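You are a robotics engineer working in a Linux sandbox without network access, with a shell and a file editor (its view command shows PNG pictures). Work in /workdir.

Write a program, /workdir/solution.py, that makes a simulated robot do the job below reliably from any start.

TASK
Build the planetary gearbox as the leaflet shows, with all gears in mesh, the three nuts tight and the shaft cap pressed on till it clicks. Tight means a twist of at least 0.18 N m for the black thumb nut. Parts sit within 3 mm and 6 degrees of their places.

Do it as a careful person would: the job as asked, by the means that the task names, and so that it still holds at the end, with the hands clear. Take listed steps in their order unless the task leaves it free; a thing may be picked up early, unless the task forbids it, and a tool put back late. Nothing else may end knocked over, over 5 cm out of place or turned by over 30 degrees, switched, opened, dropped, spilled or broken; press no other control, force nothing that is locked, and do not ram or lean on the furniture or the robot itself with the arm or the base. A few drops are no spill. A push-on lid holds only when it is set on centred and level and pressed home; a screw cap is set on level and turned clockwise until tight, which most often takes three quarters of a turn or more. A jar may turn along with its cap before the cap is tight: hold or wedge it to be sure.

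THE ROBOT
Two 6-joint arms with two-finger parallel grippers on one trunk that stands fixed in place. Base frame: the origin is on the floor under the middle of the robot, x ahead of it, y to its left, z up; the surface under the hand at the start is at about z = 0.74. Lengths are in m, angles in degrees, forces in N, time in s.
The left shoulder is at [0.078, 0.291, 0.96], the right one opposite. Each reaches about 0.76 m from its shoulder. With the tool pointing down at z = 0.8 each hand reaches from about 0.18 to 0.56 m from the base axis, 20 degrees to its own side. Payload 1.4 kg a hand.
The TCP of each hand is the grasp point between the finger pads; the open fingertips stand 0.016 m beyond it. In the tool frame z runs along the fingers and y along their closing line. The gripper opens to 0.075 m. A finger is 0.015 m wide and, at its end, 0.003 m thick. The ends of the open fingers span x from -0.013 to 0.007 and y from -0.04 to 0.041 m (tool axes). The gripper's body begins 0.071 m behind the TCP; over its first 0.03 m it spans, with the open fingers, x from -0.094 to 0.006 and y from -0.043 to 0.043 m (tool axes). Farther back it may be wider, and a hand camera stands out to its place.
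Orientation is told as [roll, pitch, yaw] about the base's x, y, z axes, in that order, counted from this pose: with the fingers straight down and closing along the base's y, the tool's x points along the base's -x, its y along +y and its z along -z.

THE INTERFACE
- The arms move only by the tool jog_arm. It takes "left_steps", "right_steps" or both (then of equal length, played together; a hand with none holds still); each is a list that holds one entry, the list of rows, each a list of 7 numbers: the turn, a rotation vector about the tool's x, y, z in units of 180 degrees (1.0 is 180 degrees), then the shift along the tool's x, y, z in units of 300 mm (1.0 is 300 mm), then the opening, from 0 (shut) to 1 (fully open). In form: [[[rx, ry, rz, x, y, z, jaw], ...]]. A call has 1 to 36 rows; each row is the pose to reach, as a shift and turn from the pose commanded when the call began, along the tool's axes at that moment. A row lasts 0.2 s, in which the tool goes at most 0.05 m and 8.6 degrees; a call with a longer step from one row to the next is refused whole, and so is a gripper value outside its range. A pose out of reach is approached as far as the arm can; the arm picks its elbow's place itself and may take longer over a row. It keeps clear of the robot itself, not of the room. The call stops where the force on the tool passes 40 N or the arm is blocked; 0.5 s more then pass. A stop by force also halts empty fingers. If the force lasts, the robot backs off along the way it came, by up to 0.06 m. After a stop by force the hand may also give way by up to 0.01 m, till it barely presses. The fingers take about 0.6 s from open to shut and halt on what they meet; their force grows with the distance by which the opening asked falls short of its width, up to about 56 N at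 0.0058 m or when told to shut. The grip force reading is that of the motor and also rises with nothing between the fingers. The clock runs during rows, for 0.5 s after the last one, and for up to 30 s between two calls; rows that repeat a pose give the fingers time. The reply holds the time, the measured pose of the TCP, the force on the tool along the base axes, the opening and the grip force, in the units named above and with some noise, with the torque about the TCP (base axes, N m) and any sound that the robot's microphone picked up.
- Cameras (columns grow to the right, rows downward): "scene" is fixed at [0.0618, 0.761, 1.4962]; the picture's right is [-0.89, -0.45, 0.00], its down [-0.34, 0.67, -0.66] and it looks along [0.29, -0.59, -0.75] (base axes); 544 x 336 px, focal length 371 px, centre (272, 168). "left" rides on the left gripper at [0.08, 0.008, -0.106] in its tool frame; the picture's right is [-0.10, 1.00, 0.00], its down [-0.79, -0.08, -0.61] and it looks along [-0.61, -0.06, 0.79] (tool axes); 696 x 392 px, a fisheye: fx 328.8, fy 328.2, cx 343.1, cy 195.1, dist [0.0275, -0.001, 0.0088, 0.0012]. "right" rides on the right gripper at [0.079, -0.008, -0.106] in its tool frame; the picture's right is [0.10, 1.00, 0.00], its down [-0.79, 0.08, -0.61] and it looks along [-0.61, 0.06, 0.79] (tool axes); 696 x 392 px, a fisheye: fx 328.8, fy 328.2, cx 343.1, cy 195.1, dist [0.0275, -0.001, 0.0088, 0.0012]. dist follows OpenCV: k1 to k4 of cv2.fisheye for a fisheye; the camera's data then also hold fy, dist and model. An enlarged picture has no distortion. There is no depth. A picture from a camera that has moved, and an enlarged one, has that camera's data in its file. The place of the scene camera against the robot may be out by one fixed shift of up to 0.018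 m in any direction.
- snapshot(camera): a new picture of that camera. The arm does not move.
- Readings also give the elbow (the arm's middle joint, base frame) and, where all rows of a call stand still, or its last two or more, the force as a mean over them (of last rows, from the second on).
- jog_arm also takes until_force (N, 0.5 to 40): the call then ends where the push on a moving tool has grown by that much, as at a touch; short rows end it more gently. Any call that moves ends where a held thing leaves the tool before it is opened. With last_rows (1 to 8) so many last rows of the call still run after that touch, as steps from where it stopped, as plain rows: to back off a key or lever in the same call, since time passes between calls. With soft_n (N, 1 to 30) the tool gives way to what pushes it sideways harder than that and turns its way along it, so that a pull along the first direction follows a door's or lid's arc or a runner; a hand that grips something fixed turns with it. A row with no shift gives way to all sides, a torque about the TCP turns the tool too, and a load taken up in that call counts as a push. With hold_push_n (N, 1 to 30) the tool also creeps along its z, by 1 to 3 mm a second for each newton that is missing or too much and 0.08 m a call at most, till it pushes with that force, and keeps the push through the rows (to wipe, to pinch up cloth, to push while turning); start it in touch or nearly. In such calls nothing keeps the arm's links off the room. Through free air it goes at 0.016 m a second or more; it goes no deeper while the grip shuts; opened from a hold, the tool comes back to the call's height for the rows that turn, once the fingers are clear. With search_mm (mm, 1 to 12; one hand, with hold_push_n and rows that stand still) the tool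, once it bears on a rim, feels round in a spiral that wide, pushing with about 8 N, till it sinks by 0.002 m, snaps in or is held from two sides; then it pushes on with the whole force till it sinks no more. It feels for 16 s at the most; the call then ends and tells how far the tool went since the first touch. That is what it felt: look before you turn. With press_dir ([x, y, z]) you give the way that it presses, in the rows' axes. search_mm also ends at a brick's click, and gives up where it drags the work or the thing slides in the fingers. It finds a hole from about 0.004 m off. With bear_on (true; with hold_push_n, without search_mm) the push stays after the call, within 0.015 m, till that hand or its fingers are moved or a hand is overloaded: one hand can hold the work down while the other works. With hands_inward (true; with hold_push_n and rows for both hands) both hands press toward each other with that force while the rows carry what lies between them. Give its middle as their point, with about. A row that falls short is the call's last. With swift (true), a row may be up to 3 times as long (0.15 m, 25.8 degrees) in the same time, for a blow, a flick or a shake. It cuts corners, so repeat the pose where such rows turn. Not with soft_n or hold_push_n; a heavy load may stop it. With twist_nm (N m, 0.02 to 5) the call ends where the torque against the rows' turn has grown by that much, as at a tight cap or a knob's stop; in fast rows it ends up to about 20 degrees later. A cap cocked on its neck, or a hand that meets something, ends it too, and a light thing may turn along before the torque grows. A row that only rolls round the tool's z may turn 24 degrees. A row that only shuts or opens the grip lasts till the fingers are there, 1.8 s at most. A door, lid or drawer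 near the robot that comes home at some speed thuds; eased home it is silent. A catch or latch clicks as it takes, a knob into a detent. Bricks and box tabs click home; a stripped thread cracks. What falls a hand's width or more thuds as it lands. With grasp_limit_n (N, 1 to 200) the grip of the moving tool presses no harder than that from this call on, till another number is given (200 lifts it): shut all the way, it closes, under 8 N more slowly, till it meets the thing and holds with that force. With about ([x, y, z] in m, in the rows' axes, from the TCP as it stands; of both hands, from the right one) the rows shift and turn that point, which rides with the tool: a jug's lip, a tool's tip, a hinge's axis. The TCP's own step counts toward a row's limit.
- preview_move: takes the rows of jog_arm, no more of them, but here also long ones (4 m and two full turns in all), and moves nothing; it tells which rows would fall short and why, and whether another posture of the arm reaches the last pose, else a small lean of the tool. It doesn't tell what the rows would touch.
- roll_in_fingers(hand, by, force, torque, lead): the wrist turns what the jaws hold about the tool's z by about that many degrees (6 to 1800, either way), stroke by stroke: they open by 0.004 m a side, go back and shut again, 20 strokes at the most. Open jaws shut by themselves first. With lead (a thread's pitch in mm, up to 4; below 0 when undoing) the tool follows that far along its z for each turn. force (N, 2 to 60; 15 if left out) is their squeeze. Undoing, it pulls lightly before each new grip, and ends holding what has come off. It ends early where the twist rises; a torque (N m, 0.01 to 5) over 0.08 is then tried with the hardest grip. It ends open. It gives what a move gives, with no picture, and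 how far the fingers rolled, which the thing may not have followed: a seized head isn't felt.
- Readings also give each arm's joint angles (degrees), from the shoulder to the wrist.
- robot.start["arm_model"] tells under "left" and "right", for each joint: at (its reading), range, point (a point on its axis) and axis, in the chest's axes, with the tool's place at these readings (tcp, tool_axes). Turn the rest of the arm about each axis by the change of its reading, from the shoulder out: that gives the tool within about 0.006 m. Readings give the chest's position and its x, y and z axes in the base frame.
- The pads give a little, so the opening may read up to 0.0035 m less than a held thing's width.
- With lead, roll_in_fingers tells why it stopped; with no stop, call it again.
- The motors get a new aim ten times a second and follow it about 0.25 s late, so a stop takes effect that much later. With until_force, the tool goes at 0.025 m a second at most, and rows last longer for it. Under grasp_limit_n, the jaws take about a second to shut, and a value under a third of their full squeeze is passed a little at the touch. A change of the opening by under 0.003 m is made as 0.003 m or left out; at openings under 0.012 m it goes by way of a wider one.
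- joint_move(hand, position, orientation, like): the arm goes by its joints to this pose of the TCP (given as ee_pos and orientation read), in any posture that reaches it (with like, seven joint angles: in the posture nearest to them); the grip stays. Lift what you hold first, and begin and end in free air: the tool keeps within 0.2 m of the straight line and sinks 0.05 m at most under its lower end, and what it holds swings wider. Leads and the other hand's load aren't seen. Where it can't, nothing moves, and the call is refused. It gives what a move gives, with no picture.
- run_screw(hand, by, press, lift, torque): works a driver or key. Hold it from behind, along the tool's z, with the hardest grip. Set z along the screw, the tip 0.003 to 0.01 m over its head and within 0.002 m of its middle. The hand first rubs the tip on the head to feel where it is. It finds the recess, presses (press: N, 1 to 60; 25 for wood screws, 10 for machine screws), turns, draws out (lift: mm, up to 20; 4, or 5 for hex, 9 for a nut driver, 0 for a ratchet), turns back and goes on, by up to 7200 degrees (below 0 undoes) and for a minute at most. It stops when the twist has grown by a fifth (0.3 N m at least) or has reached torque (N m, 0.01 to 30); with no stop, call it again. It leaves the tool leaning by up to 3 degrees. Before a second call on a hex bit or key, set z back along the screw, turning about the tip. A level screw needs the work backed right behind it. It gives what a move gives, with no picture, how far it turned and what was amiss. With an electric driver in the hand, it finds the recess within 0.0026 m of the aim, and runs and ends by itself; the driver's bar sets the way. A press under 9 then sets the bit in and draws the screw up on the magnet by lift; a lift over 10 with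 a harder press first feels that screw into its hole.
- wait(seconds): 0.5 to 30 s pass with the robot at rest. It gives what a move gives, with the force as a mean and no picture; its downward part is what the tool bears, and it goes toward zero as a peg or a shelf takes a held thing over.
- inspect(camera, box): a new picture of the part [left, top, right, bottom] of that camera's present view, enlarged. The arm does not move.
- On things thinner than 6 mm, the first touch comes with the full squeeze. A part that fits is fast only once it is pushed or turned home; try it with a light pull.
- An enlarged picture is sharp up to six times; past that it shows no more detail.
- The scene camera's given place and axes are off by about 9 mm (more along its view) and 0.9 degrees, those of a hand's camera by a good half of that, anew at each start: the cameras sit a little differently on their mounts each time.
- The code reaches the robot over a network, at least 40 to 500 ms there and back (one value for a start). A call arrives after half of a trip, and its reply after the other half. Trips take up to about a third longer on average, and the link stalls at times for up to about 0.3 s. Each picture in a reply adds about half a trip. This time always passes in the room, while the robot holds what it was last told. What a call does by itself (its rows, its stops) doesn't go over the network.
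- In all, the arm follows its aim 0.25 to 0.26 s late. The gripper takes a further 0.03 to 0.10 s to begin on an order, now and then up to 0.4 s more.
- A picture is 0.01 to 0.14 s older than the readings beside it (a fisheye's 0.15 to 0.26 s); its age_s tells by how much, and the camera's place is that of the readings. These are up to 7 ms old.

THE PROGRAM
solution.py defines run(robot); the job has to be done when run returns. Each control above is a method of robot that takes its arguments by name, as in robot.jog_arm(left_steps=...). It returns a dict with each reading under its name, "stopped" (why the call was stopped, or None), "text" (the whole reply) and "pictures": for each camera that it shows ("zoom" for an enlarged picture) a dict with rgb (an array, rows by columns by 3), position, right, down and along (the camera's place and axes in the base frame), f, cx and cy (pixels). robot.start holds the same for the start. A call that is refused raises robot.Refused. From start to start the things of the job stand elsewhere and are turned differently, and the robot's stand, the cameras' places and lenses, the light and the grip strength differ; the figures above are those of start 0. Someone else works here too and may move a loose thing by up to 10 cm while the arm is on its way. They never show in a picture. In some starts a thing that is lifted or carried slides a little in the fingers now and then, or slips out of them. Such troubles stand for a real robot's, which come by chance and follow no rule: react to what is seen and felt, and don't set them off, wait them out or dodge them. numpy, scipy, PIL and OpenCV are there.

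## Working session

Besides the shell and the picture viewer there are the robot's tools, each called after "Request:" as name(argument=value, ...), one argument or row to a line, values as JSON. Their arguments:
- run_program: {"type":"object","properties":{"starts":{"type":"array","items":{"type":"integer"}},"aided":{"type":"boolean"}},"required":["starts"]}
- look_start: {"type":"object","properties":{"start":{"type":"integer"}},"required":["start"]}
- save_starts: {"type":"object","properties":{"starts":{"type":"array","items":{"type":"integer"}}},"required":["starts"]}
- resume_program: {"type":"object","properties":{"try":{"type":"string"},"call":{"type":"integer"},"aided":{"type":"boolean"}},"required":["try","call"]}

Start 0 reads:
time: 0.0
left_ee_pos: [0.2975, 0.1513, 1.025]
left_orientation: [-0.2, 0.0, -0.1]
left_contact_force: [-0.1, 0.3, 0.3]
left_wrist_torque: [0.02, 0.05, 0.01]
left_finger_gap: 0.075
left_finger_force: 0.0
left_joint angles: [27.7, 10.9, 0.0, 82.3, 86.7, 89.8, 27.6]
left_elbow: [0.122, 0.2669, 1.219]
right_ee_pos: [0.2807, -0.4329, 1.0148]
right_orientation: [-0.5, -0.1, -0.2]
right_contact_force: [0.3, -0.6, -0.5]
right_wrist_torque: [-0.01, 0.0, -0.03]
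right_finger_gap: 0.075
right_finger_force: 0.1
right_joint angles: [-26.5, 5.4, 0.0, 91.0, 83.3, 90.4, -26.3]
right_elbow: [0.1, -0.3201, 1.223]
chest position: [0.0001, -0.0, 0.9602]
chest axes: [[1.0, 0.0, 0.0], [0.0, 1.0, 0.0], [0.0, 0.0, 1.0]]
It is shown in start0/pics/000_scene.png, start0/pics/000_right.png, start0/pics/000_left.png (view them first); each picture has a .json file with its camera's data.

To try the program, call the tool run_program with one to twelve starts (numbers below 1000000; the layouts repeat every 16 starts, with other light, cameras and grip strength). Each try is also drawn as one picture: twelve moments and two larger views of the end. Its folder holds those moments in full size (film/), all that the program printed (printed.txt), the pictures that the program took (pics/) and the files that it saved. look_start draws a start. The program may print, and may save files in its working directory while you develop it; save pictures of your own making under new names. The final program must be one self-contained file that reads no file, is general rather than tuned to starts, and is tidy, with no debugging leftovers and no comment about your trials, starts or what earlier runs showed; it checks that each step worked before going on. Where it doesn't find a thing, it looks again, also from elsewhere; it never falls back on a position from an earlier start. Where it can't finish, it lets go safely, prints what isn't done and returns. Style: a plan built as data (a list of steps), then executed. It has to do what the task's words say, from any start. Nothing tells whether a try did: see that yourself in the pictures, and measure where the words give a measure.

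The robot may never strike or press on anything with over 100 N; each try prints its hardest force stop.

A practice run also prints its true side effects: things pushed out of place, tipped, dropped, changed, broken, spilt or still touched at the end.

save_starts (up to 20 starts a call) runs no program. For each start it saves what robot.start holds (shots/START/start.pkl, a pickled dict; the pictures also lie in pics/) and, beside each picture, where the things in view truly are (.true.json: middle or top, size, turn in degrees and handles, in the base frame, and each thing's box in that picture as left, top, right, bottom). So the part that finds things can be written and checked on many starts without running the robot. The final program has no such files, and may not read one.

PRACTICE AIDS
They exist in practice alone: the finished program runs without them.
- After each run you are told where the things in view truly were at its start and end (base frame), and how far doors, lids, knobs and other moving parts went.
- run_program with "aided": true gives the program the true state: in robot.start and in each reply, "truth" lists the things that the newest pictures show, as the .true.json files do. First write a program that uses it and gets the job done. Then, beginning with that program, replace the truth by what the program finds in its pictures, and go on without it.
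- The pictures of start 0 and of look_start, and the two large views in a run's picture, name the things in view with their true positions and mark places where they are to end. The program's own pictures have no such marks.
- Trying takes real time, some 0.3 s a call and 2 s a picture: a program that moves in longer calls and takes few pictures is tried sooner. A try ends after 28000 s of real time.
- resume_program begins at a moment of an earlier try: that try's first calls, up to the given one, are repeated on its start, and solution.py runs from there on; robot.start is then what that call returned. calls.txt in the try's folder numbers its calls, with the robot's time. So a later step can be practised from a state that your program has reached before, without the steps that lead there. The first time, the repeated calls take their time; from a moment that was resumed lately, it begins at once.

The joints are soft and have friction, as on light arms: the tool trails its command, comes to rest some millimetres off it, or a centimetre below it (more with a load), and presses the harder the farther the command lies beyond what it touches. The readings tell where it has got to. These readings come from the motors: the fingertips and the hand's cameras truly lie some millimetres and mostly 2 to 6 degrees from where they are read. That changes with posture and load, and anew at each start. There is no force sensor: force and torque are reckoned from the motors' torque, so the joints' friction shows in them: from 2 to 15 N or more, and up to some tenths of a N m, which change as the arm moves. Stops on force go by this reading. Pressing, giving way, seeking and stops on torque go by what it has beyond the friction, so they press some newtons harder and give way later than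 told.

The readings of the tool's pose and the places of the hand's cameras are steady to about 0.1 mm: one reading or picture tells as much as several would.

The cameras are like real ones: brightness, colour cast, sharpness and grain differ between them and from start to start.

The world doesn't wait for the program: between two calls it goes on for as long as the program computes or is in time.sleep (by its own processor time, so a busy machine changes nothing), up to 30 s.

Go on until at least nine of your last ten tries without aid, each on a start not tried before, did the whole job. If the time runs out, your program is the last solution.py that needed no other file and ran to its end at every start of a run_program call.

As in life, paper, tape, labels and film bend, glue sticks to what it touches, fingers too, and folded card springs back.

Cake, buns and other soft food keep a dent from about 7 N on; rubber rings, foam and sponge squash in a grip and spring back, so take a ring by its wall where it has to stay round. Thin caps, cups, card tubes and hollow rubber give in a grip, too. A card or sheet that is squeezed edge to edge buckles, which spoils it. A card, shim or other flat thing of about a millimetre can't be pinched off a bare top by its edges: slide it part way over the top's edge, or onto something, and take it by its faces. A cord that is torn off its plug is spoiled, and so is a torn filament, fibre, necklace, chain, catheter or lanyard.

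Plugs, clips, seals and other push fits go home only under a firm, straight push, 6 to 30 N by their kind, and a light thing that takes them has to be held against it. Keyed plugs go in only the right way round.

```bash
cd /workdir && ls -laR . | head -50 && cat start0/pics/*.json | head -200; nproc; free -g; python3 -V
```

```text
.:
total 16
drwxr-xr-x  4 agent agent 4096 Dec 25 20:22 .
drwxr-xr-x 22 root  root  4096 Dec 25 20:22 ..
drwxr-xr-x  2 agent agent 4096 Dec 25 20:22 pics
drwxr-xr-x  3 agent agent 4096 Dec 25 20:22 start0

./pics:
total 8
drwxr-xr-x 2 agent agent 4096 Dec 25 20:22 .
drwxr-xr-x 4 agent agent 4096 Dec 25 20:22 ..

./start0:
total 12
drwxr-xr-x 3 agent agent 4096 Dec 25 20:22 .
drwxr-xr-x 4 agent agent 4096 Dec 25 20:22 ..
drwxr-xr-x 2 agent agent 4096 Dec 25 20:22 pics

./start0/pics:
total 1092
drwxr-xr-x 2 agent agent   4096 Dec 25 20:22 .
drwxr-xr-x 3 agent agent   4096 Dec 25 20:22 ..
-rw-r--r-- 1 agent agent    274 Jan  1  1970 000_left.json
-rw-r--r-- 1 agent agent 361151 Jan  1  1970 000_left.png
-rw-r--r-- 1 agent agent    273 Jan  1  1970 000_right.json
-rw-r--r-- 1 agent agent 409934 Jan  1  1970 000_right.png
-rw-r--r-- 1 agent agent    196 Jan  1  1970 000_scene.json
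-rw-r--r-- 1 agent agent 317400 Jan  1  1970 000_scene.png
{"position": [0.2188, 0.1593, 1.1308], "right": [0.0972, 0.9953, -0.0034], "down": [0.7871, -0.0748, 0.6123], "along": [0.609, -0.0623, -0.7906], "f": 328.8, "cx": 343.1, "cy": 195.1, "fy": 328.2, "dist": [0.0275, -0.001, 0.0088, 0.0012], "model": "fisheye", "age_s": 0.186}{"position": [0.2008, -0.4384, 1.121], "right": [-0.0964, 0.9953, -0.0086], "down": [0.7859, 0.0815, 0.613], "along": [0.6108, 0.0523, -0.7901], "f": 328.8, "cx": 343.1, "cy": 195.1, "fy": 328.2, "dist": [0.0275, -0.001, 0.0088, 0.0012], "model": "fisheye", "age_s": 0.247}{"position": [0.0618, 0.761, 1.4962], "right": [-0.8948, -0.4466, 0.0], "down": [-0.3363, 0.6737, -0.658], "along": [0.2938, -0.5888, -0.753], "f": 370.9, "cx": 272.0, "cy": 168.0, "age_s": 0.069}2
               total        used        free      shared  buff/cache   available
Mem:               3           0           3           0           0           3
Swap:              0           0           0
Python 3.13.15
```

View /workdir/start0/pics/000_scene.png

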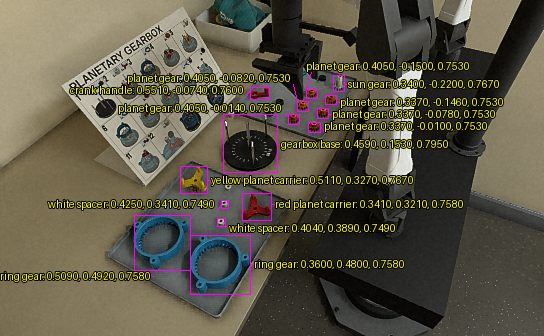

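View /workdir/start0/pics/000_right.png

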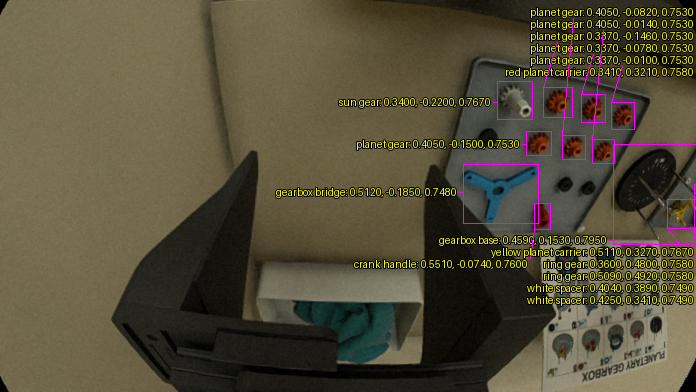

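View /workdir/start0/pics/000_left.png

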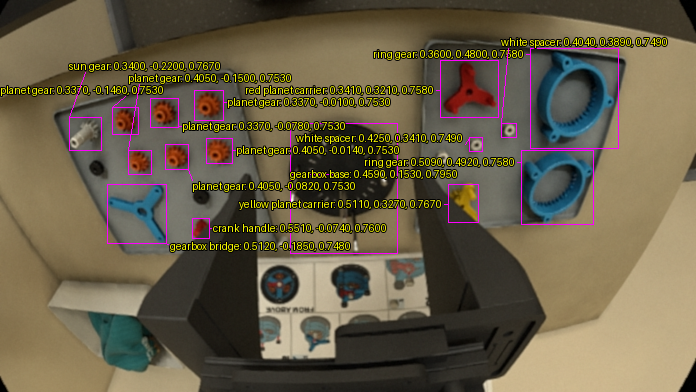

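Request:
save_starts(
  starts=[0,1,2,3,4,5,6,7,8,9,10,11,12,13,14,15],
)

```text
shots/0: start.pkl, pics/000_scene.true.json, pics/000_right.true.json, pics/000_left.true.json
shots/1: start.pkl, pics/000_scene.true.json, pics/000_right.true.json, pics/000_left.true.json
shots/2: start.pkl, pics/000_scene.true.json, pics/000_right.true.json, pics/000_left.true.json
shots/3: start.pkl, pics/000_scene.true.json, pics/000_right.true.json, pics/000_left.true.json
shots/4: start.pkl, pics/000_scene.true.json, pics/000_right.true.json, pics/000_left.true.json
shots/5: start.pkl, pics/000_scene.true.json, pics/000_right.true.json, pics/000_left.true.json
shots/6: start.pkl, pics/000_scene.true.json, pics/000_right.true.json, pics/000_left.true.json
shots/7: start.pkl, pics/000_scene.true.json, pics/000_right.true.json, pics/000_left.true.json
shots/8: start.pkl, pics/000_scene.true.json, pics/000_right.true.json, pics/000_left.true.json
shots/9: start.pkl, pics/000_scene.true.json, pics/000_right.true.json, pics/000_left.true.json
shots/10: start.pkl, pics/000_scene.true.json, pics/000_right.true.json, pics/000_left.true.json
shots/11: start.pkl, pics/000_scene.true.json, pics/000_right.true.json, pics/000_left.true.json
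shots/12: start.pkl, pics/000_scene.true.json, pics/000_right.true.json, pics/000_left.true.json
shots/13: start.pkl, pics/000_scene.true.json, pics/000_right.true.json, pics/000_left.true.json
shots/14: start.pkl, pics/000_scene.true.json, pics/000_right.true.json, pics/000_left.true.json
shots/15: start.pkl, pics/000_scene.true.json, pics/000_right.true.json, pics/000_left.true.json
```

```bash
cd /workdir && ls -R shots | head -40; ls pics | head; cat shots/0/*left*.true.json; pip list 2>/dev/null
```

```text
shots:
0
1
10
11
12
13
14
15
2
3
4
5
6
7
8
9

shots/0:
pics
start.pkl

shots/0/pics:
000_left.json
000_left.png
000_left.true.json
000_right.json
000_right.png
000_right.true.json
000_scene.json
000_scene.png
000_scene.true.json

shots/1:
pics
start.pkl

shots/1/pics:
000_left.json
000_left.pngcat: 'shots/0/*left*.true.json': No such file or directory
```

```bash
cd /workdir && mkdir -p v && cat > mont.py <<'E'
import sys, cv2, numpy as np
def mont(files, cols, out, scale=1.0):
    ims=[cv2.imread(f) if isinstance(f,str) else f for f in files]
    if scale!=1: ims=[cv2.resize(i,None,fx=scale,fy=scale,interpolation=cv2.INTER_AREA if scale<1 else cv2.INTER_CUBIC) for i in ims]
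    h=max(i.shape[0] for i in ims); w=max(i.shape[1] for i in ims)
    rows=(len(ims)+cols-1)//cols
    M=np.zeros((rows*h,cols*w,3),np.uint8)
    for k,i in enumerate(ims):
        r,c=divmod(k,cols); M[r*h:r*h+i.shape[0],c*w:c*w+i.shape[1]]=i
    cv2.imwrite(out,M)
if __name__=='__main__':
    mont(sys.argv[4:],int(sys.argv[2]),sys.argv[1],float(sys.argv[3]))
E
python3 mont.py v/m.png 4 0.9 $(for i in $(seq 0 15); do echo shots/$i/pics/000_scene.png; done)
python3 - <<'E'
import json,glob
for s in range(16):
    T={}
    for c in ['scene','left','right']:
        for t in json.load(open(f'shots/{s}/pics/000_{c}.true.json'))['things']:
            T[(t['name'],tuple(t['centre']))]=t
    print('--',s, len(T))
    if s<3 or 1:
      print('; '.join(f"{n.split()[0][:3]}{n.split()[-1][:2]} {c[0]:.2f},{c[1]:.2f},{t['yaw']:.0f}" for (n,c),t in sorted(T.items()) if 'planet gear' not in n))
E
```

```text
-- 0 16
craha 0.55,-0.07,-148; geaba 0.46,0.15,-80; geabr 0.51,-0.18,-82; redca 0.34,0.32,-81; ringe 0.36,0.48,-119; ringe 0.51,0.49,-91; sunge 0.34,-0.22,-90; whisp 0.40,0.39,-91; whisp 0.42,0.34,-91; yelca 0.51,0.33,-106
-- 1 16
craha 0.52,-0.13,121; geaba 0.43,0.05,-104; geabr 0.46,-0.28,-82; redca 0.29,0.27,-84; ringe 0.32,0.43,-122; ringe 0.47,0.43,-94; sunge 0.29,-0.32,-90; whisp 0.36,0.34,-94; whisp 0.38,0.29,-94; yelca 0.46,0.27,-109
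-- 2 16
craha 0.44,-0.08,-70; geaba 0.34,0.11,15; geabr 0.41,-0.23,-82; redca 0.26,0.32,-80; ringe 0.28,0.48,-118; ringe 0.42,0.49,-90; sunge 0.24,-0.27,-90; whisp 0.32,0.39,-90; whisp 0.34,0.34,-90; yelca 0.43,0.33,-105
-- 3 16
craha 0.49,-0.03,-68; geaba 0.38,0.17,-8; geabr 0.46,-0.18,-82; redca 0.30,0.36,-81; ringe 0.32,0.52,-119; ringe 0.47,0.53,-91; sunge 0.29,-0.22,-90; whisp 0.36,0.43,-91; whisp 0.38,0.38,-91; yelca 0.47,0.36,-106
-- 4 16
craha 0.54,-0.09,-98; geaba 0.51,0.11,-160; geabr 0.49,-0.24,-86; redca 0.33,0.29,-81; ringe 0.35,0.45,-119; ringe 0.50,0.46,-91; sunge 0.32,-0.27,-94; whisp 0.39,0.35,-91; whisp 0.41,0.31,-91; yelca 0.50,0.29,-106
-- 5 16
craha 0.59,-0.04,6; geaba 0.58,0.16,-19; geabr 0.55,-0.19,-84; redca 0.38,0.37,-87; ringe 0.42,0.53,-125; ringe 0.57,0.52,-97; sunge 0.38,-0.22,-92; whisp 0.45,0.43,-97; whisp 0.47,0.38,-97; yelca 0.55,0.36,-112
-- 6 16
craha 0.60,-0.09,51; geaba 0.48,0.09,8; geabr 0.56,-0.23,-82; redca 0.41,0.33,-88; ringe 0.44,0.49,-126; ringe 0.59,0.48,-98; sunge 0.39,-0.27,-90; whisp 0.48,0.39,-98; whisp 0.49,0.34,-98; yelca 0.57,0.32,-113
-- 7 16
craha 0.56,-0.01,49; geaba 0.49,0.21,-95; geabr 0.51,-0.14,-82; redca 0.33,0.43,-90; ringe 0.37,0.59,-128; ringe 0.52,0.58,-100; sunge 0.33,-0.17,-90; whisp 0.40,0.49,-100; whisp 0.42,0.44,-100; yelca 0.50,0.41,-115
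-- 8 16
craha 0.52,-0.21,122; geaba 0.36,0.06,93; geabr 0.45,-0.31,-92; redca 0.31,0.23,-79; ringe 0.32,0.39,-117; ringe 0.47,0.41,-89; sunge 0.27,-0.32,-100; whisp 0.37,0.30,-89; whisp 0.39,0.26,-89; yelca 0.48,0.25,-104
-- 9 16
craha 0.50,-0.18,-94; geaba 0.47,0.00,-103; geabr 0.46,-0.34,-82; redca 0.29,0.23,-87; ringe 0.33,0.38,-125; ringe 0.48,0.38,-97; sunge 0.29,-0.37,-90; whisp 0.36,0.29,-97; whisp 0.38,0.24,-97; yelca 0.46,0.21,-112
-- 10 16
craha 0.60,-0.13,-94; geaba 0.53,0.04,-97; geabr 0.56,-0.28,-82; redca 0.41,0.23,-78; ringe 0.42,0.39,-116; ringe 0.57,0.41,-88; sunge 0.39,-0.32,-90; whisp 0.47,0.30,-88; whisp 0.49,0.25,-88; yelca 0.58,0.24,-103
-- 11 16
craha 0.49,-0.13,161; geaba 0.42,0.05,-95; geabr 0.46,-0.28,-82; redca 0.30,0.28,-80; ringe 0.32,0.44,-118; ringe 0.47,0.46,-90; sunge 0.29,-0.32,-90; whisp 0.37,0.35,-90; whisp 0.39,0.30,-90; yelca 0.47,0.29,-105
-- 12 16
craha 0.70,-0.17,-118; geaba 0.39,0.11,-87; geabr 0.45,-0.25,-84; redca 0.31,0.27,-78; ringe 0.32,0.43,-116; ringe 0.47,0.45,-88; sunge 0.27,-0.28,-92; whisp 0.37,0.34,-88; whisp 0.39,0.29,-88; yelca 0.48,0.28,-103
-- 13 16
craha 0.55,-0.10,-35; geaba 0.44,0.08,0; geabr 0.51,-0.23,-82; redca 0.34,0.30,-82; ringe 0.36,0.46,-120; ringe 0.51,0.47,-92; sunge 0.34,-0.27,-90; whisp 0.40,0.37,-92; whisp 0.42,0.32,-92; yelca 0.51,0.31,-107
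-- 14 16
craha 0.49,-0.08,-93; geaba 0.40,0.10,-85; geabr 0.46,-0.23,-81; redca 0.28,0.31,-89; ringe 0.32,0.46,-127; ringe 0.47,0.45,-99; sunge 0.29,-0.27,-89; whisp 0.35,0.37,-99; whisp 0.37,0.32,-99; yelca 0.45,0.29,-114
-- 15 16
craha 0.55,0.01,-4; geaba 0.42,0.21,82; geabr 0.51,-0.14,-82; redca 0.35,0.37,-80; ringe 0.37,0.53,-118; ringe 0.52,0.55,-90; sunge 0.34,-0.17,-90; whisp 0.42,0.44,-90; whisp 0.44,0.40,-90; yelca 0.52,0.38,-105
```

View /workdir/v/m.png

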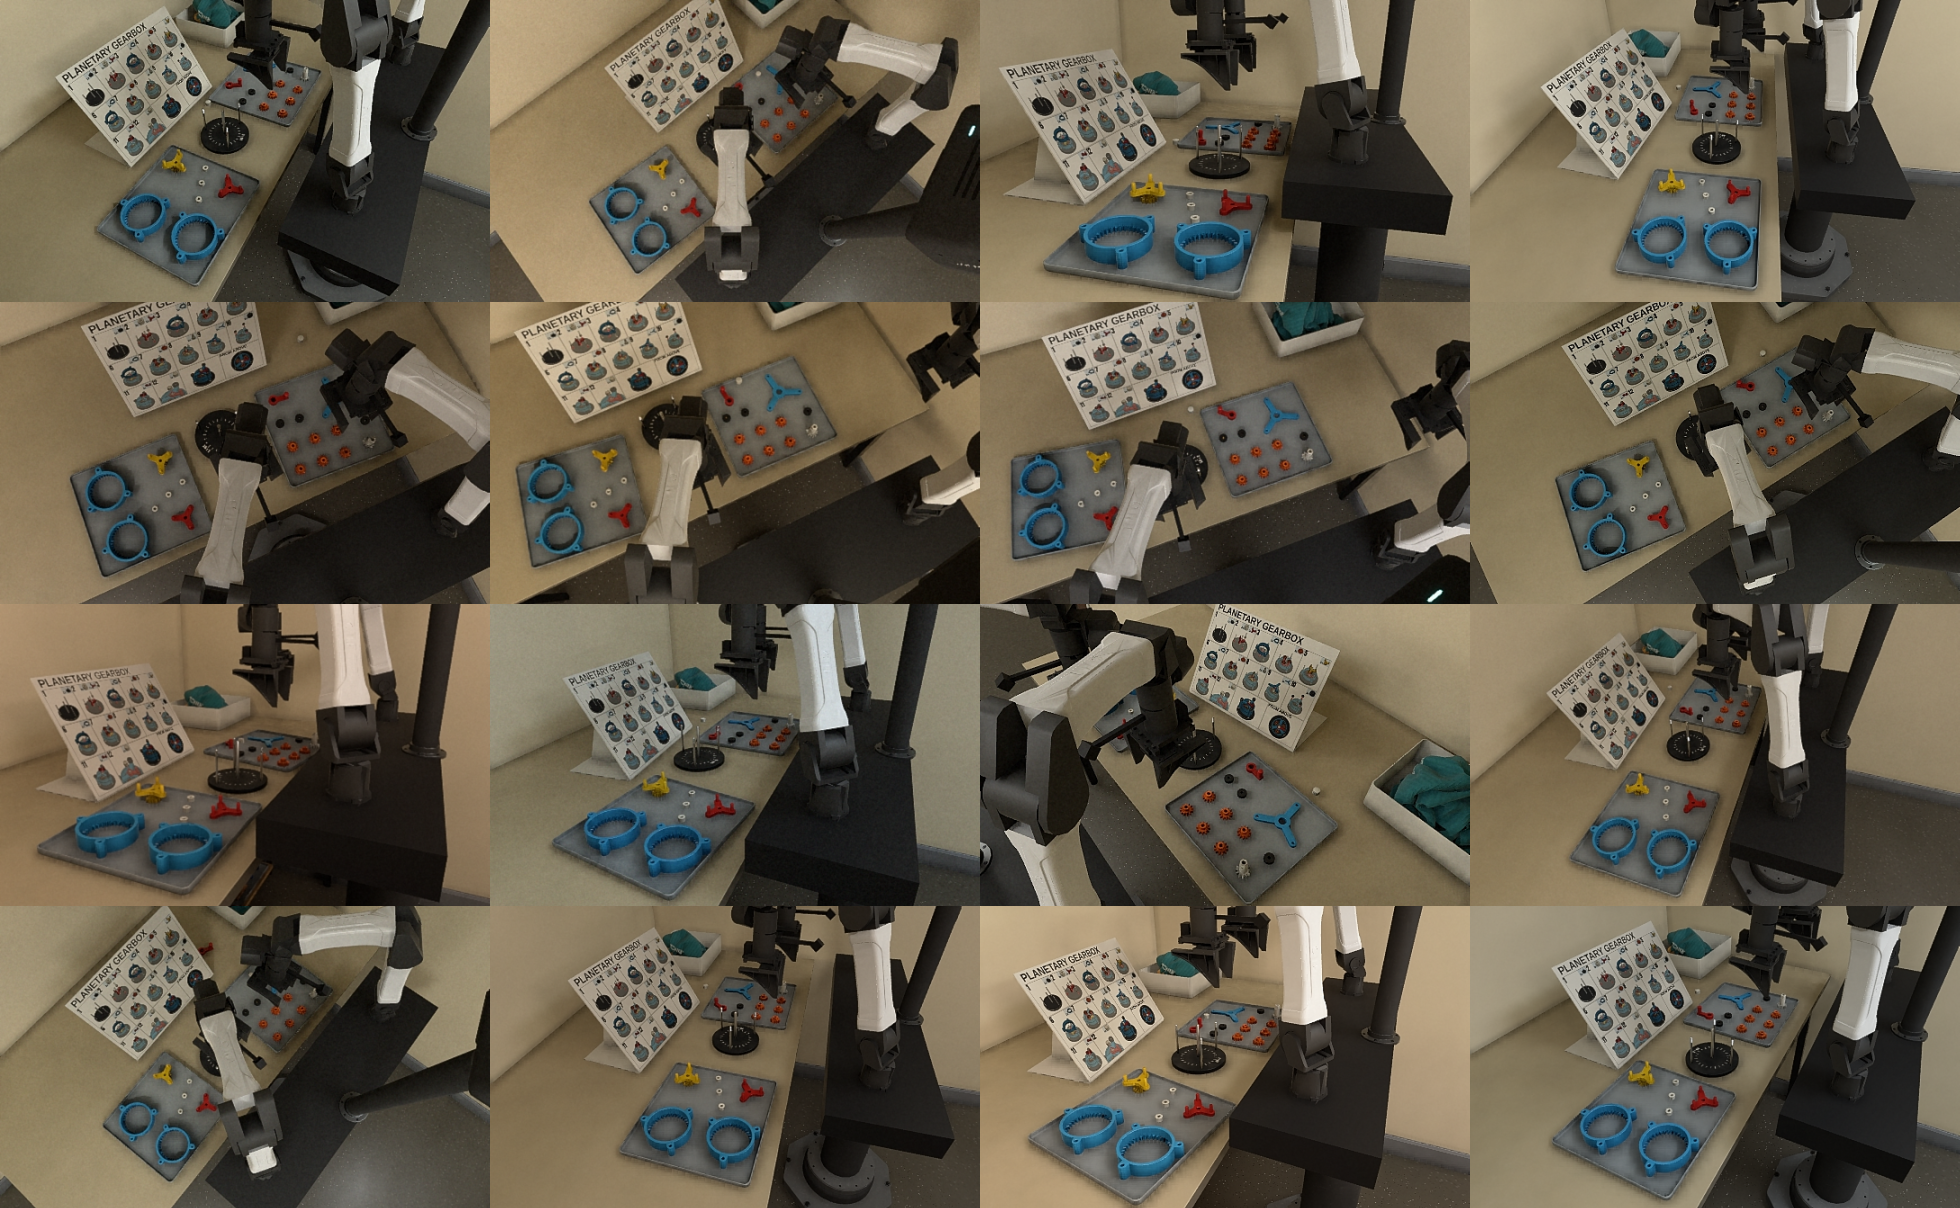

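```bash
cd /workdir && cat > solution.py <<'E'
import numpy as np
from PIL import Image
def run(robot):
    r=robot.inspect(camera='scene',box=[60,5,235,190])
    print(r['text']); print({k:v for k,v in r['pictures']['zoom'].items() if k!='rgb'}, r['pictures']['zoom']['rgb'].shape)
    print(r.keys())
    for b in ([70,20,150,100],[130,10,220,90],[80,80,160,160],[130,70,230,150],[100,120,180,190]):
        r=robot.inspect(camera='scene',box=b)
    for b in ([50,70,250,260],[280,110,410,260],[420,40,630,230]):
        r=robot.inspect(camera='left',box=b)
        print({k:v for k,v in r['pictures']['zoom'].items() if k!='rgb'}, r['pictures']['zoom']['rgb'].shape)
    print(dir(robot))
E
```

```text
(no output)
```

Request:
run_program(
  starts=[0],
  aided=true,
)

```text
start 0: the program ran to its end; ended at 3 s after 9 calls; force stops 0; side effects: none; picture: runs/002_start0/film.png
truly, at the start (base frame, m): gearbox base middle [0.459, 0.153, 0.795], turned -80.0 degrees; red planet carrier middle [0.341, 0.321, 0.758], turned -81.0 degrees; yellow planet carrier middle [0.511, 0.327, 0.767], turned -106.0 degrees; ring gear middle [0.36, 0.48, 0.758], turned -119.0 degrees; planet gear middle [0.337, -0.01, 0.753], turned -90.0 degrees; planet gear middle [0.337, -0.078, 0.753], turned -73.0 degrees; planet gear middle [0.337, -0.146, 0.753], turned -56.0 degrees; ring gear middle [0.509, 0.492, 0.758], turned -91.0 degrees; planet gear middle [0.405, -0.014, 0.753], turned -81.0 degrees; planet gear middle [0.405, -0.082, 0.753], turned -64.0 degrees; planet gear middle [0.405, -0.15, 0.753], turned -47.0 degrees; sun gear middle [0.34, -0.22, 0.767], turned -90.0 degrees; gearbox bridge middle [0.512, -0.185, 0.748], turned -82.0 degrees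; crank handle middle [0.551, -0.074, 0.76], turned -148.0 degrees; white spacer middle [0.404, 0.389, 0.749], turned -91.0 degrees; white spacer middle [0.425, 0.341, 0.749], turned -91.0 degrees
truly, at the end (base frame, m): gearbox base middle [0.459, 0.153, 0.795], turned -80.0 degrees; red planet carrier middle [0.341, 0.321, 0.758], turned -81.0 degrees; yellow planet carrier middle [0.511, 0.327, 0.767], turned -106.0 degrees; ring gear middle [0.36, 0.48, 0.758], turned -119.0 degrees; planet gear middle [0.337, -0.01, 0.753], turned -90.0 degrees; planet gear middle [0.337, -0.078, 0.753], turned -73.0 degrees; planet gear middle [0.337, -0.146, 0.753], turned -56.0 degrees; ring gear middle [0.509, 0.492, 0.758], turned -91.0 degrees; planet gear middle [0.405, -0.014, 0.753], turned -81.0 degrees; planet gear middle [0.405, -0.082, 0.753], turned -64.0 degrees; planet gear middle [0.405, -0.15, 0.753], turned -47.0 degrees; sun gear middle [0.34, -0.22, 0.767], turned -90.0 degrees; gearbox bridge middle [0.512, -0.185, 0.748], turned -82.0 degrees; crank handle middle [0.551, -0.074, 0.76], turned -148.0 degrees; white spacer middle [0.404, 0.389, 0.749], turned -91.0 degrees; white spacer middle [0.425, 0.341, 0.749], turned -91.0 degrees
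1.82 times; it has an f, cx and cy of its own
{'position': array([0.0618, 0.761 , 1.4962]), 'right': array([-0.8948, -0.4466,  0.    ]), 'down': array([-0.3363,  0.6737, -0.658 ]), 'along': array([ 0.2938, -0.5888, -0.753 ]), 'f': 673.6, 'cx': 494.0, 'cy': 296.0, 'age_s': 0.085} (336, 544, 3)
dict_keys(['stopped', 'text', '1.82 times; it has an f, cx and cy of its own', 'truth', 'pictures'])
{'position': array([0.2188, 0.1593, 1.1308]), 'right': array([ 0.0972,  0.9953, -0.0035]), 'down': array([ 0.7871, -0.0748,  0.6123]), 'along': array([ 0.609 , -0.0623, -0.7907]), 'f': 717.2, 'cx': 904.4, 'cy': 445.4, 'age_s': 0.176} (696, 696, 3)
{'position': array([0.2188, 0.1593, 1.1308]), 'right': array([ 0.0972,  0.9953, -0.0035]), 'down': array([ 0.7871, -0.0748,  0.6122]), 'along': array([ 0.609 , -0.0623, -0.7907]), 'f': 1478.1, 'cx': 338.9, 'cy': 396.1, 'age_s': 0.155} (696, 696, 3)
{'position': array([0.2188, 0.1593, 1.1308]), 'right': array([ 0.0972,  0.9953, -0.0035]), 'down': array([ 0.7871, -0.0748,  0.6122]), 'along': array([ 0.609 , -0.0623, -0.7907]), 'f': 682.1, 'cx': -162.8, 'cy': 532.5, 'age_s': 0.167} (696, 696, 3)
['Refused', '__class__', '__delattr__', '__dict__', '__dir__', '__doc__', '__eq__', '__firstlineno__', '__format__', '__ge__', '__getattr__', '__getattribute__', '__getstate__', '__gt__', '__hash__', '__init__', '__init_subclass__', '__le__', '__lt__', '__module__', '__ne__', '__new__', '__reduce__', '__reduce_ex__', '__repr__', '__setattr__', '__sizeof__', '__static_attributes__', '__str__', '__subclasshook__', '__weakref__', '_answer', '_n', 'start']
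```

```bash
cd /workdir && ls -R runs/002_start0; cat runs/002_start0/calls.txt; cd runs/002_start0/pics; python3 /workdir/mont.py /workdir/v/m.png 3 1.2 00[1-6]*.png;  python3 /workdir/mont.py /workdir/v/m2.png 3 1 00[7-9]*.png
```

```text
runs/002_start0:
calls.txt
film
film.png
pics
printed.txt
solution.py

runs/002_start0/film:
00_0s.png
01_0s.png
02_0s.png
03_0s.png
04_0s.png
05_0s.png
06_3s.png
07_3s.png
08_3s.png
09_3s.png
10_3s.png
11_3s.png

runs/002_start0/pics:
000_left.json
000_left.png
000_right.json
000_right.png
000_scene.json
000_scene.png
001_zoom.json
001_zoom.png
002_zoom.json
002_zoom.png
003_zoom.json
003_zoom.png
004_zoom.json
004_zoom.png
005_zoom.json
005_zoom.png
006_zoom.json
006_zoom.png
007_zoom.json
007_zoom.png
008_zoom.json
008_zoom.png
009_zoom.json
009_zoom.png
1 0.1 s inspect
2 0.5 s inspect
3 0.9 s inspect
4 1.3 s inspect
5 1.6 s inspect
6 2.0 s inspect
7 2.4 s inspect
8 2.8 s inspect
9 3.2 s inspect
```

View /workdir/v/m.png

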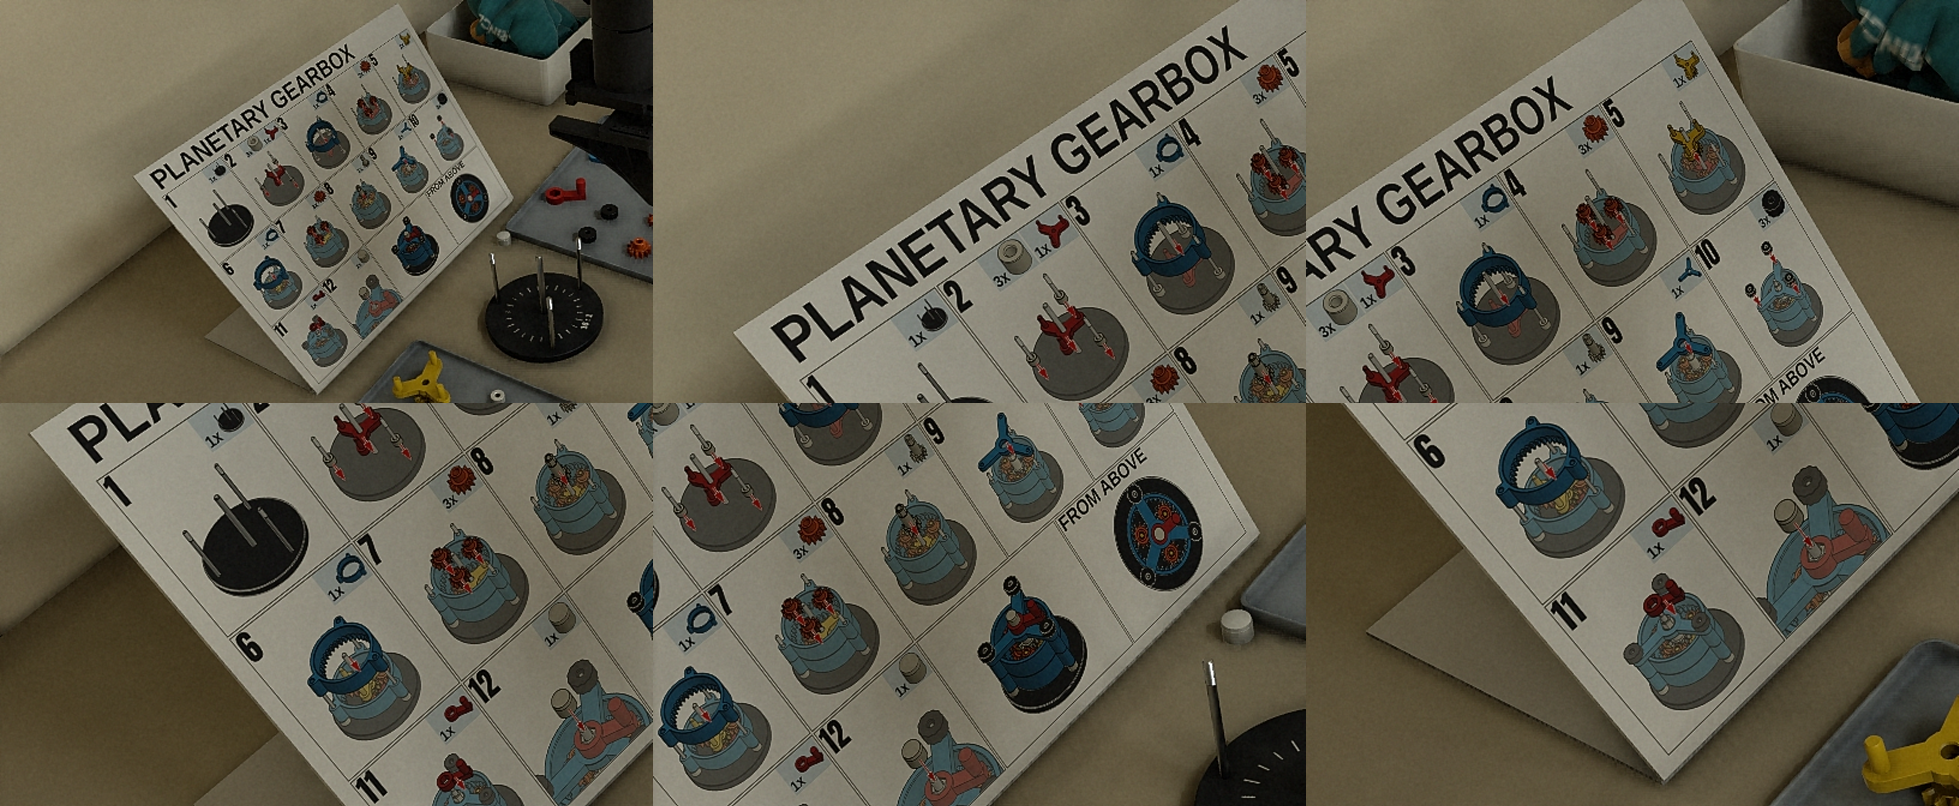

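View /workdir/v/m2.png

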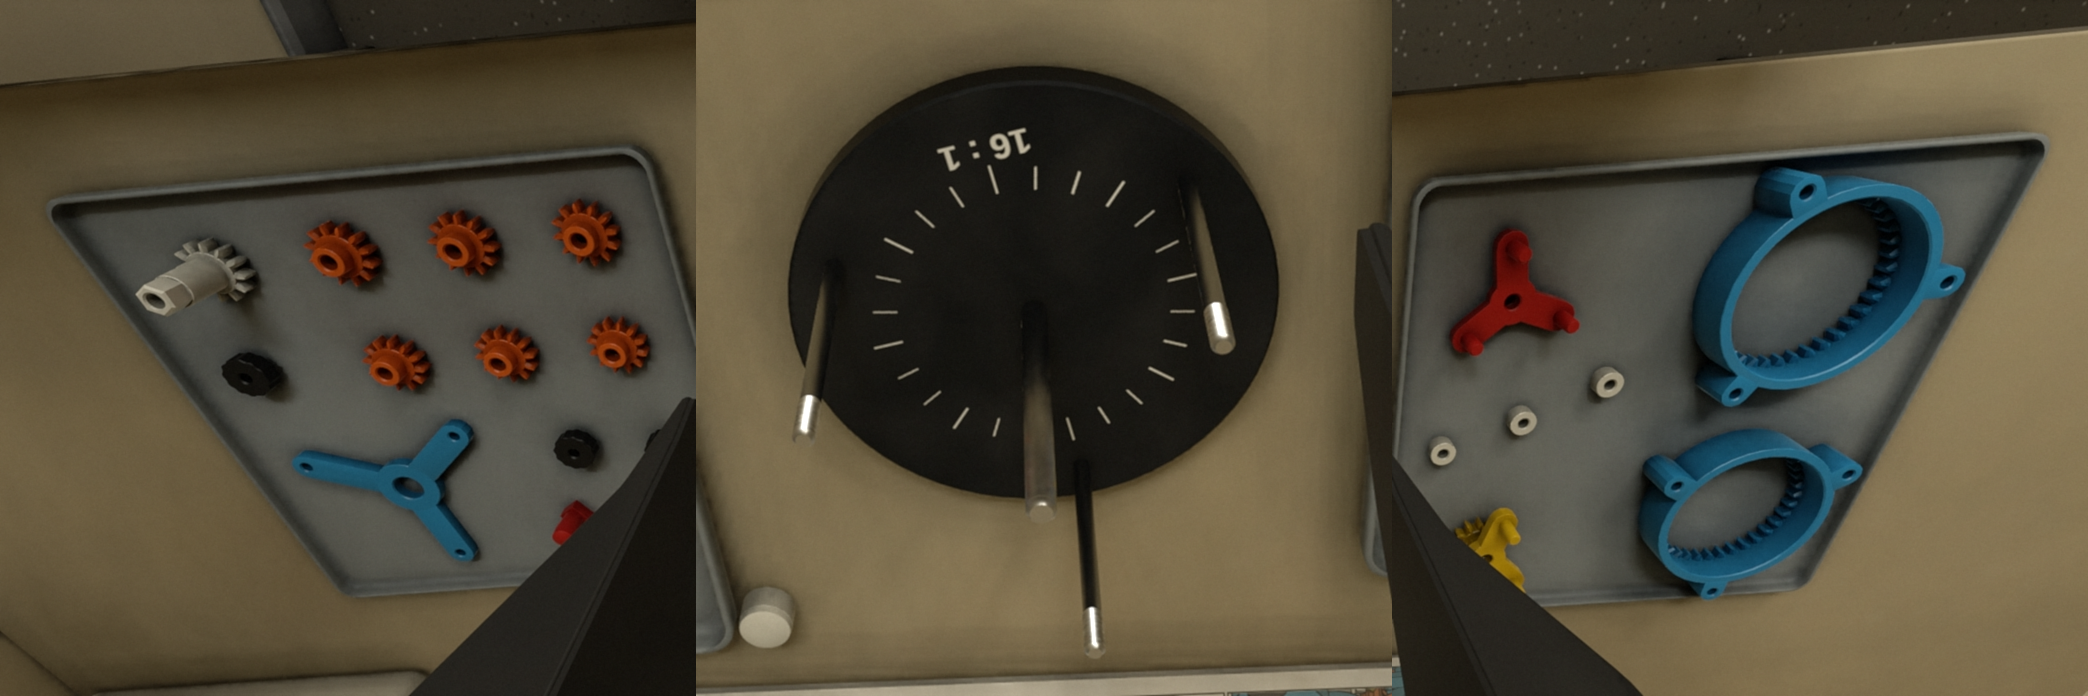

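```bash
cd /workdir && cat > solution.py <<'E'
import numpy as np, time, os, pickle
from scipy.spatial.transform import Rotation as Rot
R0=np.diag([-1.,1,-1])
def RofO(o): return Rot.from_euler('xyz',o,degrees=True).as_matrix()@R0
def run(robot):
    print(os.getcwd(), os.listdir('.'), os.path.exists('/workdir/mont.py'))
    s=robot.start
    P=np.array(s['left_ee_pos']); R=RofO(s['left_orientation'])
    log=[]
    def go(p,o,jaw=1.0,hold=0,**kw):
        nonlocal P,R
        Rt=RofO(o); d=R.T@(np.array(p)-P); rv=Rot.from_matrix(R.T@Rt).as_rotvec()
        n=int(max(1,np.ceil(np.linalg.norm(d)/0.03),np.ceil(np.degrees(np.linalg.norm(rv))/7)))
        rows=[list(rv/np.pi*k/n)+list(d/0.3*k/n)+[jaw] for k in range(1,n+1)]
        rows+= [rows[-1]]*hold
        t=time.time()
        r=robot.jog_arm(left_steps=[rows],**kw)
        P=np.array(p,float);R=Rt
        print('cmd',np.round(p,4),o,'err mm',np.round((np.array(r['left_ee_pos'])-P)*1000,1),r['left_orientation'],r['left_contact_force'],r['left_joint angles'],'t',r['time'],'real %.2f'%(time.time()-t),list(r['pictures']),r['stopped'])
        return r
    r=go([0.42,0.15,0.95],[0,0,0]); print(r['text']); print(r.keys())
    r=robot.wait(seconds=1); print(r['text'])
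    p=np.array([0.42,0.15,0.95])
    for ax in range(3):
        for k in [1]*8+[-1]*12+[1]*4:
            p[ax]+=0.001*k
            go(p.copy(),[0,0,0])
    r=robot.snapshot(camera='left'); print(r['text'])
    r=robot.preview_move(left_steps=[[[0,0,0,-1,0,0,1]]]); print(r['text']); print(r.keys())
    r=go(p,[0,0,0],jaw=0.0,hold=4); print(r['text'])
    r=robot.snapshot(camera='left')
    r=robot.inspect(camera='left',box=[270,100,420,250])
E
```

```text
(no output)
```

Request:
run_program(
  starts=[0],
)

```text
start 0: the program ran to its end; ended at 77 s after 79 calls; force stops 0; side effects: none; picture: runs/003_start0/film.png
truly, at the start (base frame, m): gearbox base middle [0.459, 0.153, 0.795], turned -80.0 degrees; red planet carrier middle [0.341, 0.321, 0.758], turned -81.0 degrees; yellow planet carrier middle [0.511, 0.327, 0.767], turned -106.0 degrees; ring gear middle [0.36, 0.48, 0.758], turned -119.0 degrees; planet gear middle [0.337, -0.01, 0.753], turned -90.0 degrees; planet gear middle [0.337, -0.078, 0.753], turned -73.0 degrees; planet gear middle [0.337, -0.146, 0.753], turned -56.0 degrees; ring gear middle [0.509, 0.492, 0.758], turned -91.0 degrees; planet gear middle [0.405, -0.014, 0.753], turned -81.0 degrees; planet gear middle [0.405, -0.082, 0.753], turned -64.0 degrees; planet gear middle [0.405, -0.15, 0.753], turned -47.0 degrees; sun gear middle [0.34, -0.22, 0.767], turned -90.0 degrees; gearbox bridge middle [0.512, -0.185, 0.748], turned -82.0 degrees; crank handle middle [0.551, -0.074, 0.76], turned -148.0 degrees; white spacer middle [0.404, 0.389, 0.749], turned -91.0 degrees; white spacer middle [0.425, 0.341, 0.749], turned -91.0 degrees
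truly, at the end (base frame, m): gearbox base middle [0.459, 0.153, 0.795], turned -80.0 degrees; red planet carrier middle [0.341, 0.321, 0.758], turned -81.0 degrees; yellow planet carrier middle [0.511, 0.327, 0.767], turned -106.0 degrees; ring gear middle [0.36, 0.48, 0.758], turned -119.0 degrees; planet gear middle [0.337, -0.01, 0.753], turned -90.0 degrees; planet gear middle [0.337, -0.078, 0.753], turned -73.0 degrees; planet gear middle [0.337, -0.146, 0.753], turned -56.0 degrees; ring gear middle [0.509, 0.492, 0.758], turned -91.0 degrees; planet gear middle [0.405, -0.014, 0.753], turned -81.0 degrees; planet gear middle [0.405, -0.082, 0.753], turned -64.0 degrees; planet gear middle [0.405, -0.15, 0.753], turned -47.0 degrees; sun gear middle [0.34, -0.22, 0.767], turned -90.0 degrees; gearbox bridge middle [0.512, -0.185, 0.748], turned -82.0 degrees; crank handle middle [0.551, -0.074, 0.76], turned -148.0 degrees; white spacer middle [0.404, 0.389, 0.749], turned -91.0 degrees; white spacer middle [0.425, 0.341, 0.749], turned -91.0 degrees
949] [0, 0, 0] err mm [-0.4  0.2  0.4] [-0.1, 0.2, 0.0] [-4.0, 1.0, -2.0] [20.3, 37.3, 0.0, 62.1, 80.8, 89.9, 20.4] t 66.5 real 0.47 [] None
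cmd [0.42  0.15  0.948] [0, 0, 0] err mm [-0.8  0.2 -0.1] [0.0, 0.3, 0.1] [3.5, -1.0, 0.9] [20.3, 37.2, 0.0, 62.6, 80.5, 89.9, 20.4] t 67.5 real 0.47 [] None
cmd [0.42  0.15  0.947] [0, 0, 0] err mm [0.1 0.  0.2] [-0.1, 0.1, 0.1] [8.3, -2.5, 1.4] [20.3, 37.2, 0.0, 62.7, 80.2, 89.9, 20.4] t 68.5 real 0.47 [] None
cmd [0.42  0.15  0.946] [0, 0, 0] err mm [-0.4  0.   0.8] [0.0, 0.2, 0.1] [2.5, -1.8, -0.2] [20.3, 37.2, 0.0, 62.8, 80.2, 89.9, 20.4] t 69.4 real 0.46 [] None
cmd [0.42  0.15  0.947] [0, 0, 0] err mm [-0.4  0.1 -0.2] [0.0, 0.2, 0.1] [3.0, -1.2, -0.3] [20.3, 37.2, 0.0, 62.8, 80.2, 89.9, 20.4] t 70.4 real 0.57 [] None
cmd [0.42  0.15  0.948] [0, 0, 0] err mm [-0.6  0.1 -0.9] [0.0, 0.2, 0.1] [4.1, -2.3, 1.0] [20.3, 37.2, 0.0, 62.8, 80.2, 89.9, 20.4] t 71.3 real 0.44 [] None
cmd [0.42  0.15  0.949] [0, 0, 0] err mm [-0.7  0.3 -1.4] [0.0, 0.3, 0.1] [0.7, -0.8, -1.2] [20.3, 37.1, 0.0, 62.7, 80.4, 89.9, 20.4] t 72.3 real 0.58 [] None
cmd [0.42 0.15 0.95] [0, 0, 0] err mm [ 0.6 -0.2 -0.4] [-0.1, 0.0, 0.1] [6.9, -2.9, 1.4] [20.3, 37.2, 0.0, 62.1, 80.6, 89.9, 20.4] t 73.2 real 0.69 [] None
taken
left hand would fall short: row 1 (row 1: joint 4 at its end (1 is at the shoulder); short by 0.267 m and 0.0 degrees; no clear posture reaches the last pose from here)
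dict_keys(['stopped', 'text', 'left hand would fall short', 'pictures'])
cmd [0.42 0.15 0.95] [0, 0, 0] err mm [ 0.5 -0.1  0.1] [-0.1, 0.0, 0.1] [-0.1, -0.8, 0.3] [20.3, 37.2, 0.0, 61.9, 80.8, 89.9, 20.4] t 76.1 real 1.07 [] None
time: 76.1
left_ee_pos: [0.4205, 0.1499, 0.9501]
left_orientation: [-0.1, 0.0, 0.1]
left_contact_force: [-0.1, -0.8, 0.3]
left_mean force: [-0.75, 0.1, -0.19]
left_wrist_torque: [-0.02, 0.01, 0.02]
left_finger_gap: 0.0
left_finger_force: 40.4
left_joint angles: [20.3, 37.2, 0.0, 61.9, 80.8, 89.9, 20.4]
left_elbow: [0.2291, 0.2378, 1.17]
right_ee_pos: [0.2806, -0.4329, 1.0147]
right_orientation: [-0.5, -0.1, -0.2]
right_contact_force: [0.9, -0.4, 0.7]
right_mean force: [-0.14, -0.18, 0.07]
right_wrist_torque: [-0.02, -0.01, -0.02]
right_finger_gap: 0.075
right_finger_force: 0.1
right_joint angles: [-26.4, 5.4, 0.0, 91.0, 83.3, 90.4, -26.3]
right_elbow: [0.1, -0.3201, 1.223]
left joints allow a turn about the tool's z of: [140.0, -100.0]
chest position: [0.0001, -0.0, 0.9602]
chest axes: [[1.0, 0.0, 0.0], [0.0, 1.0, 0.0], [0.0, 0.0, 1.0]]
```

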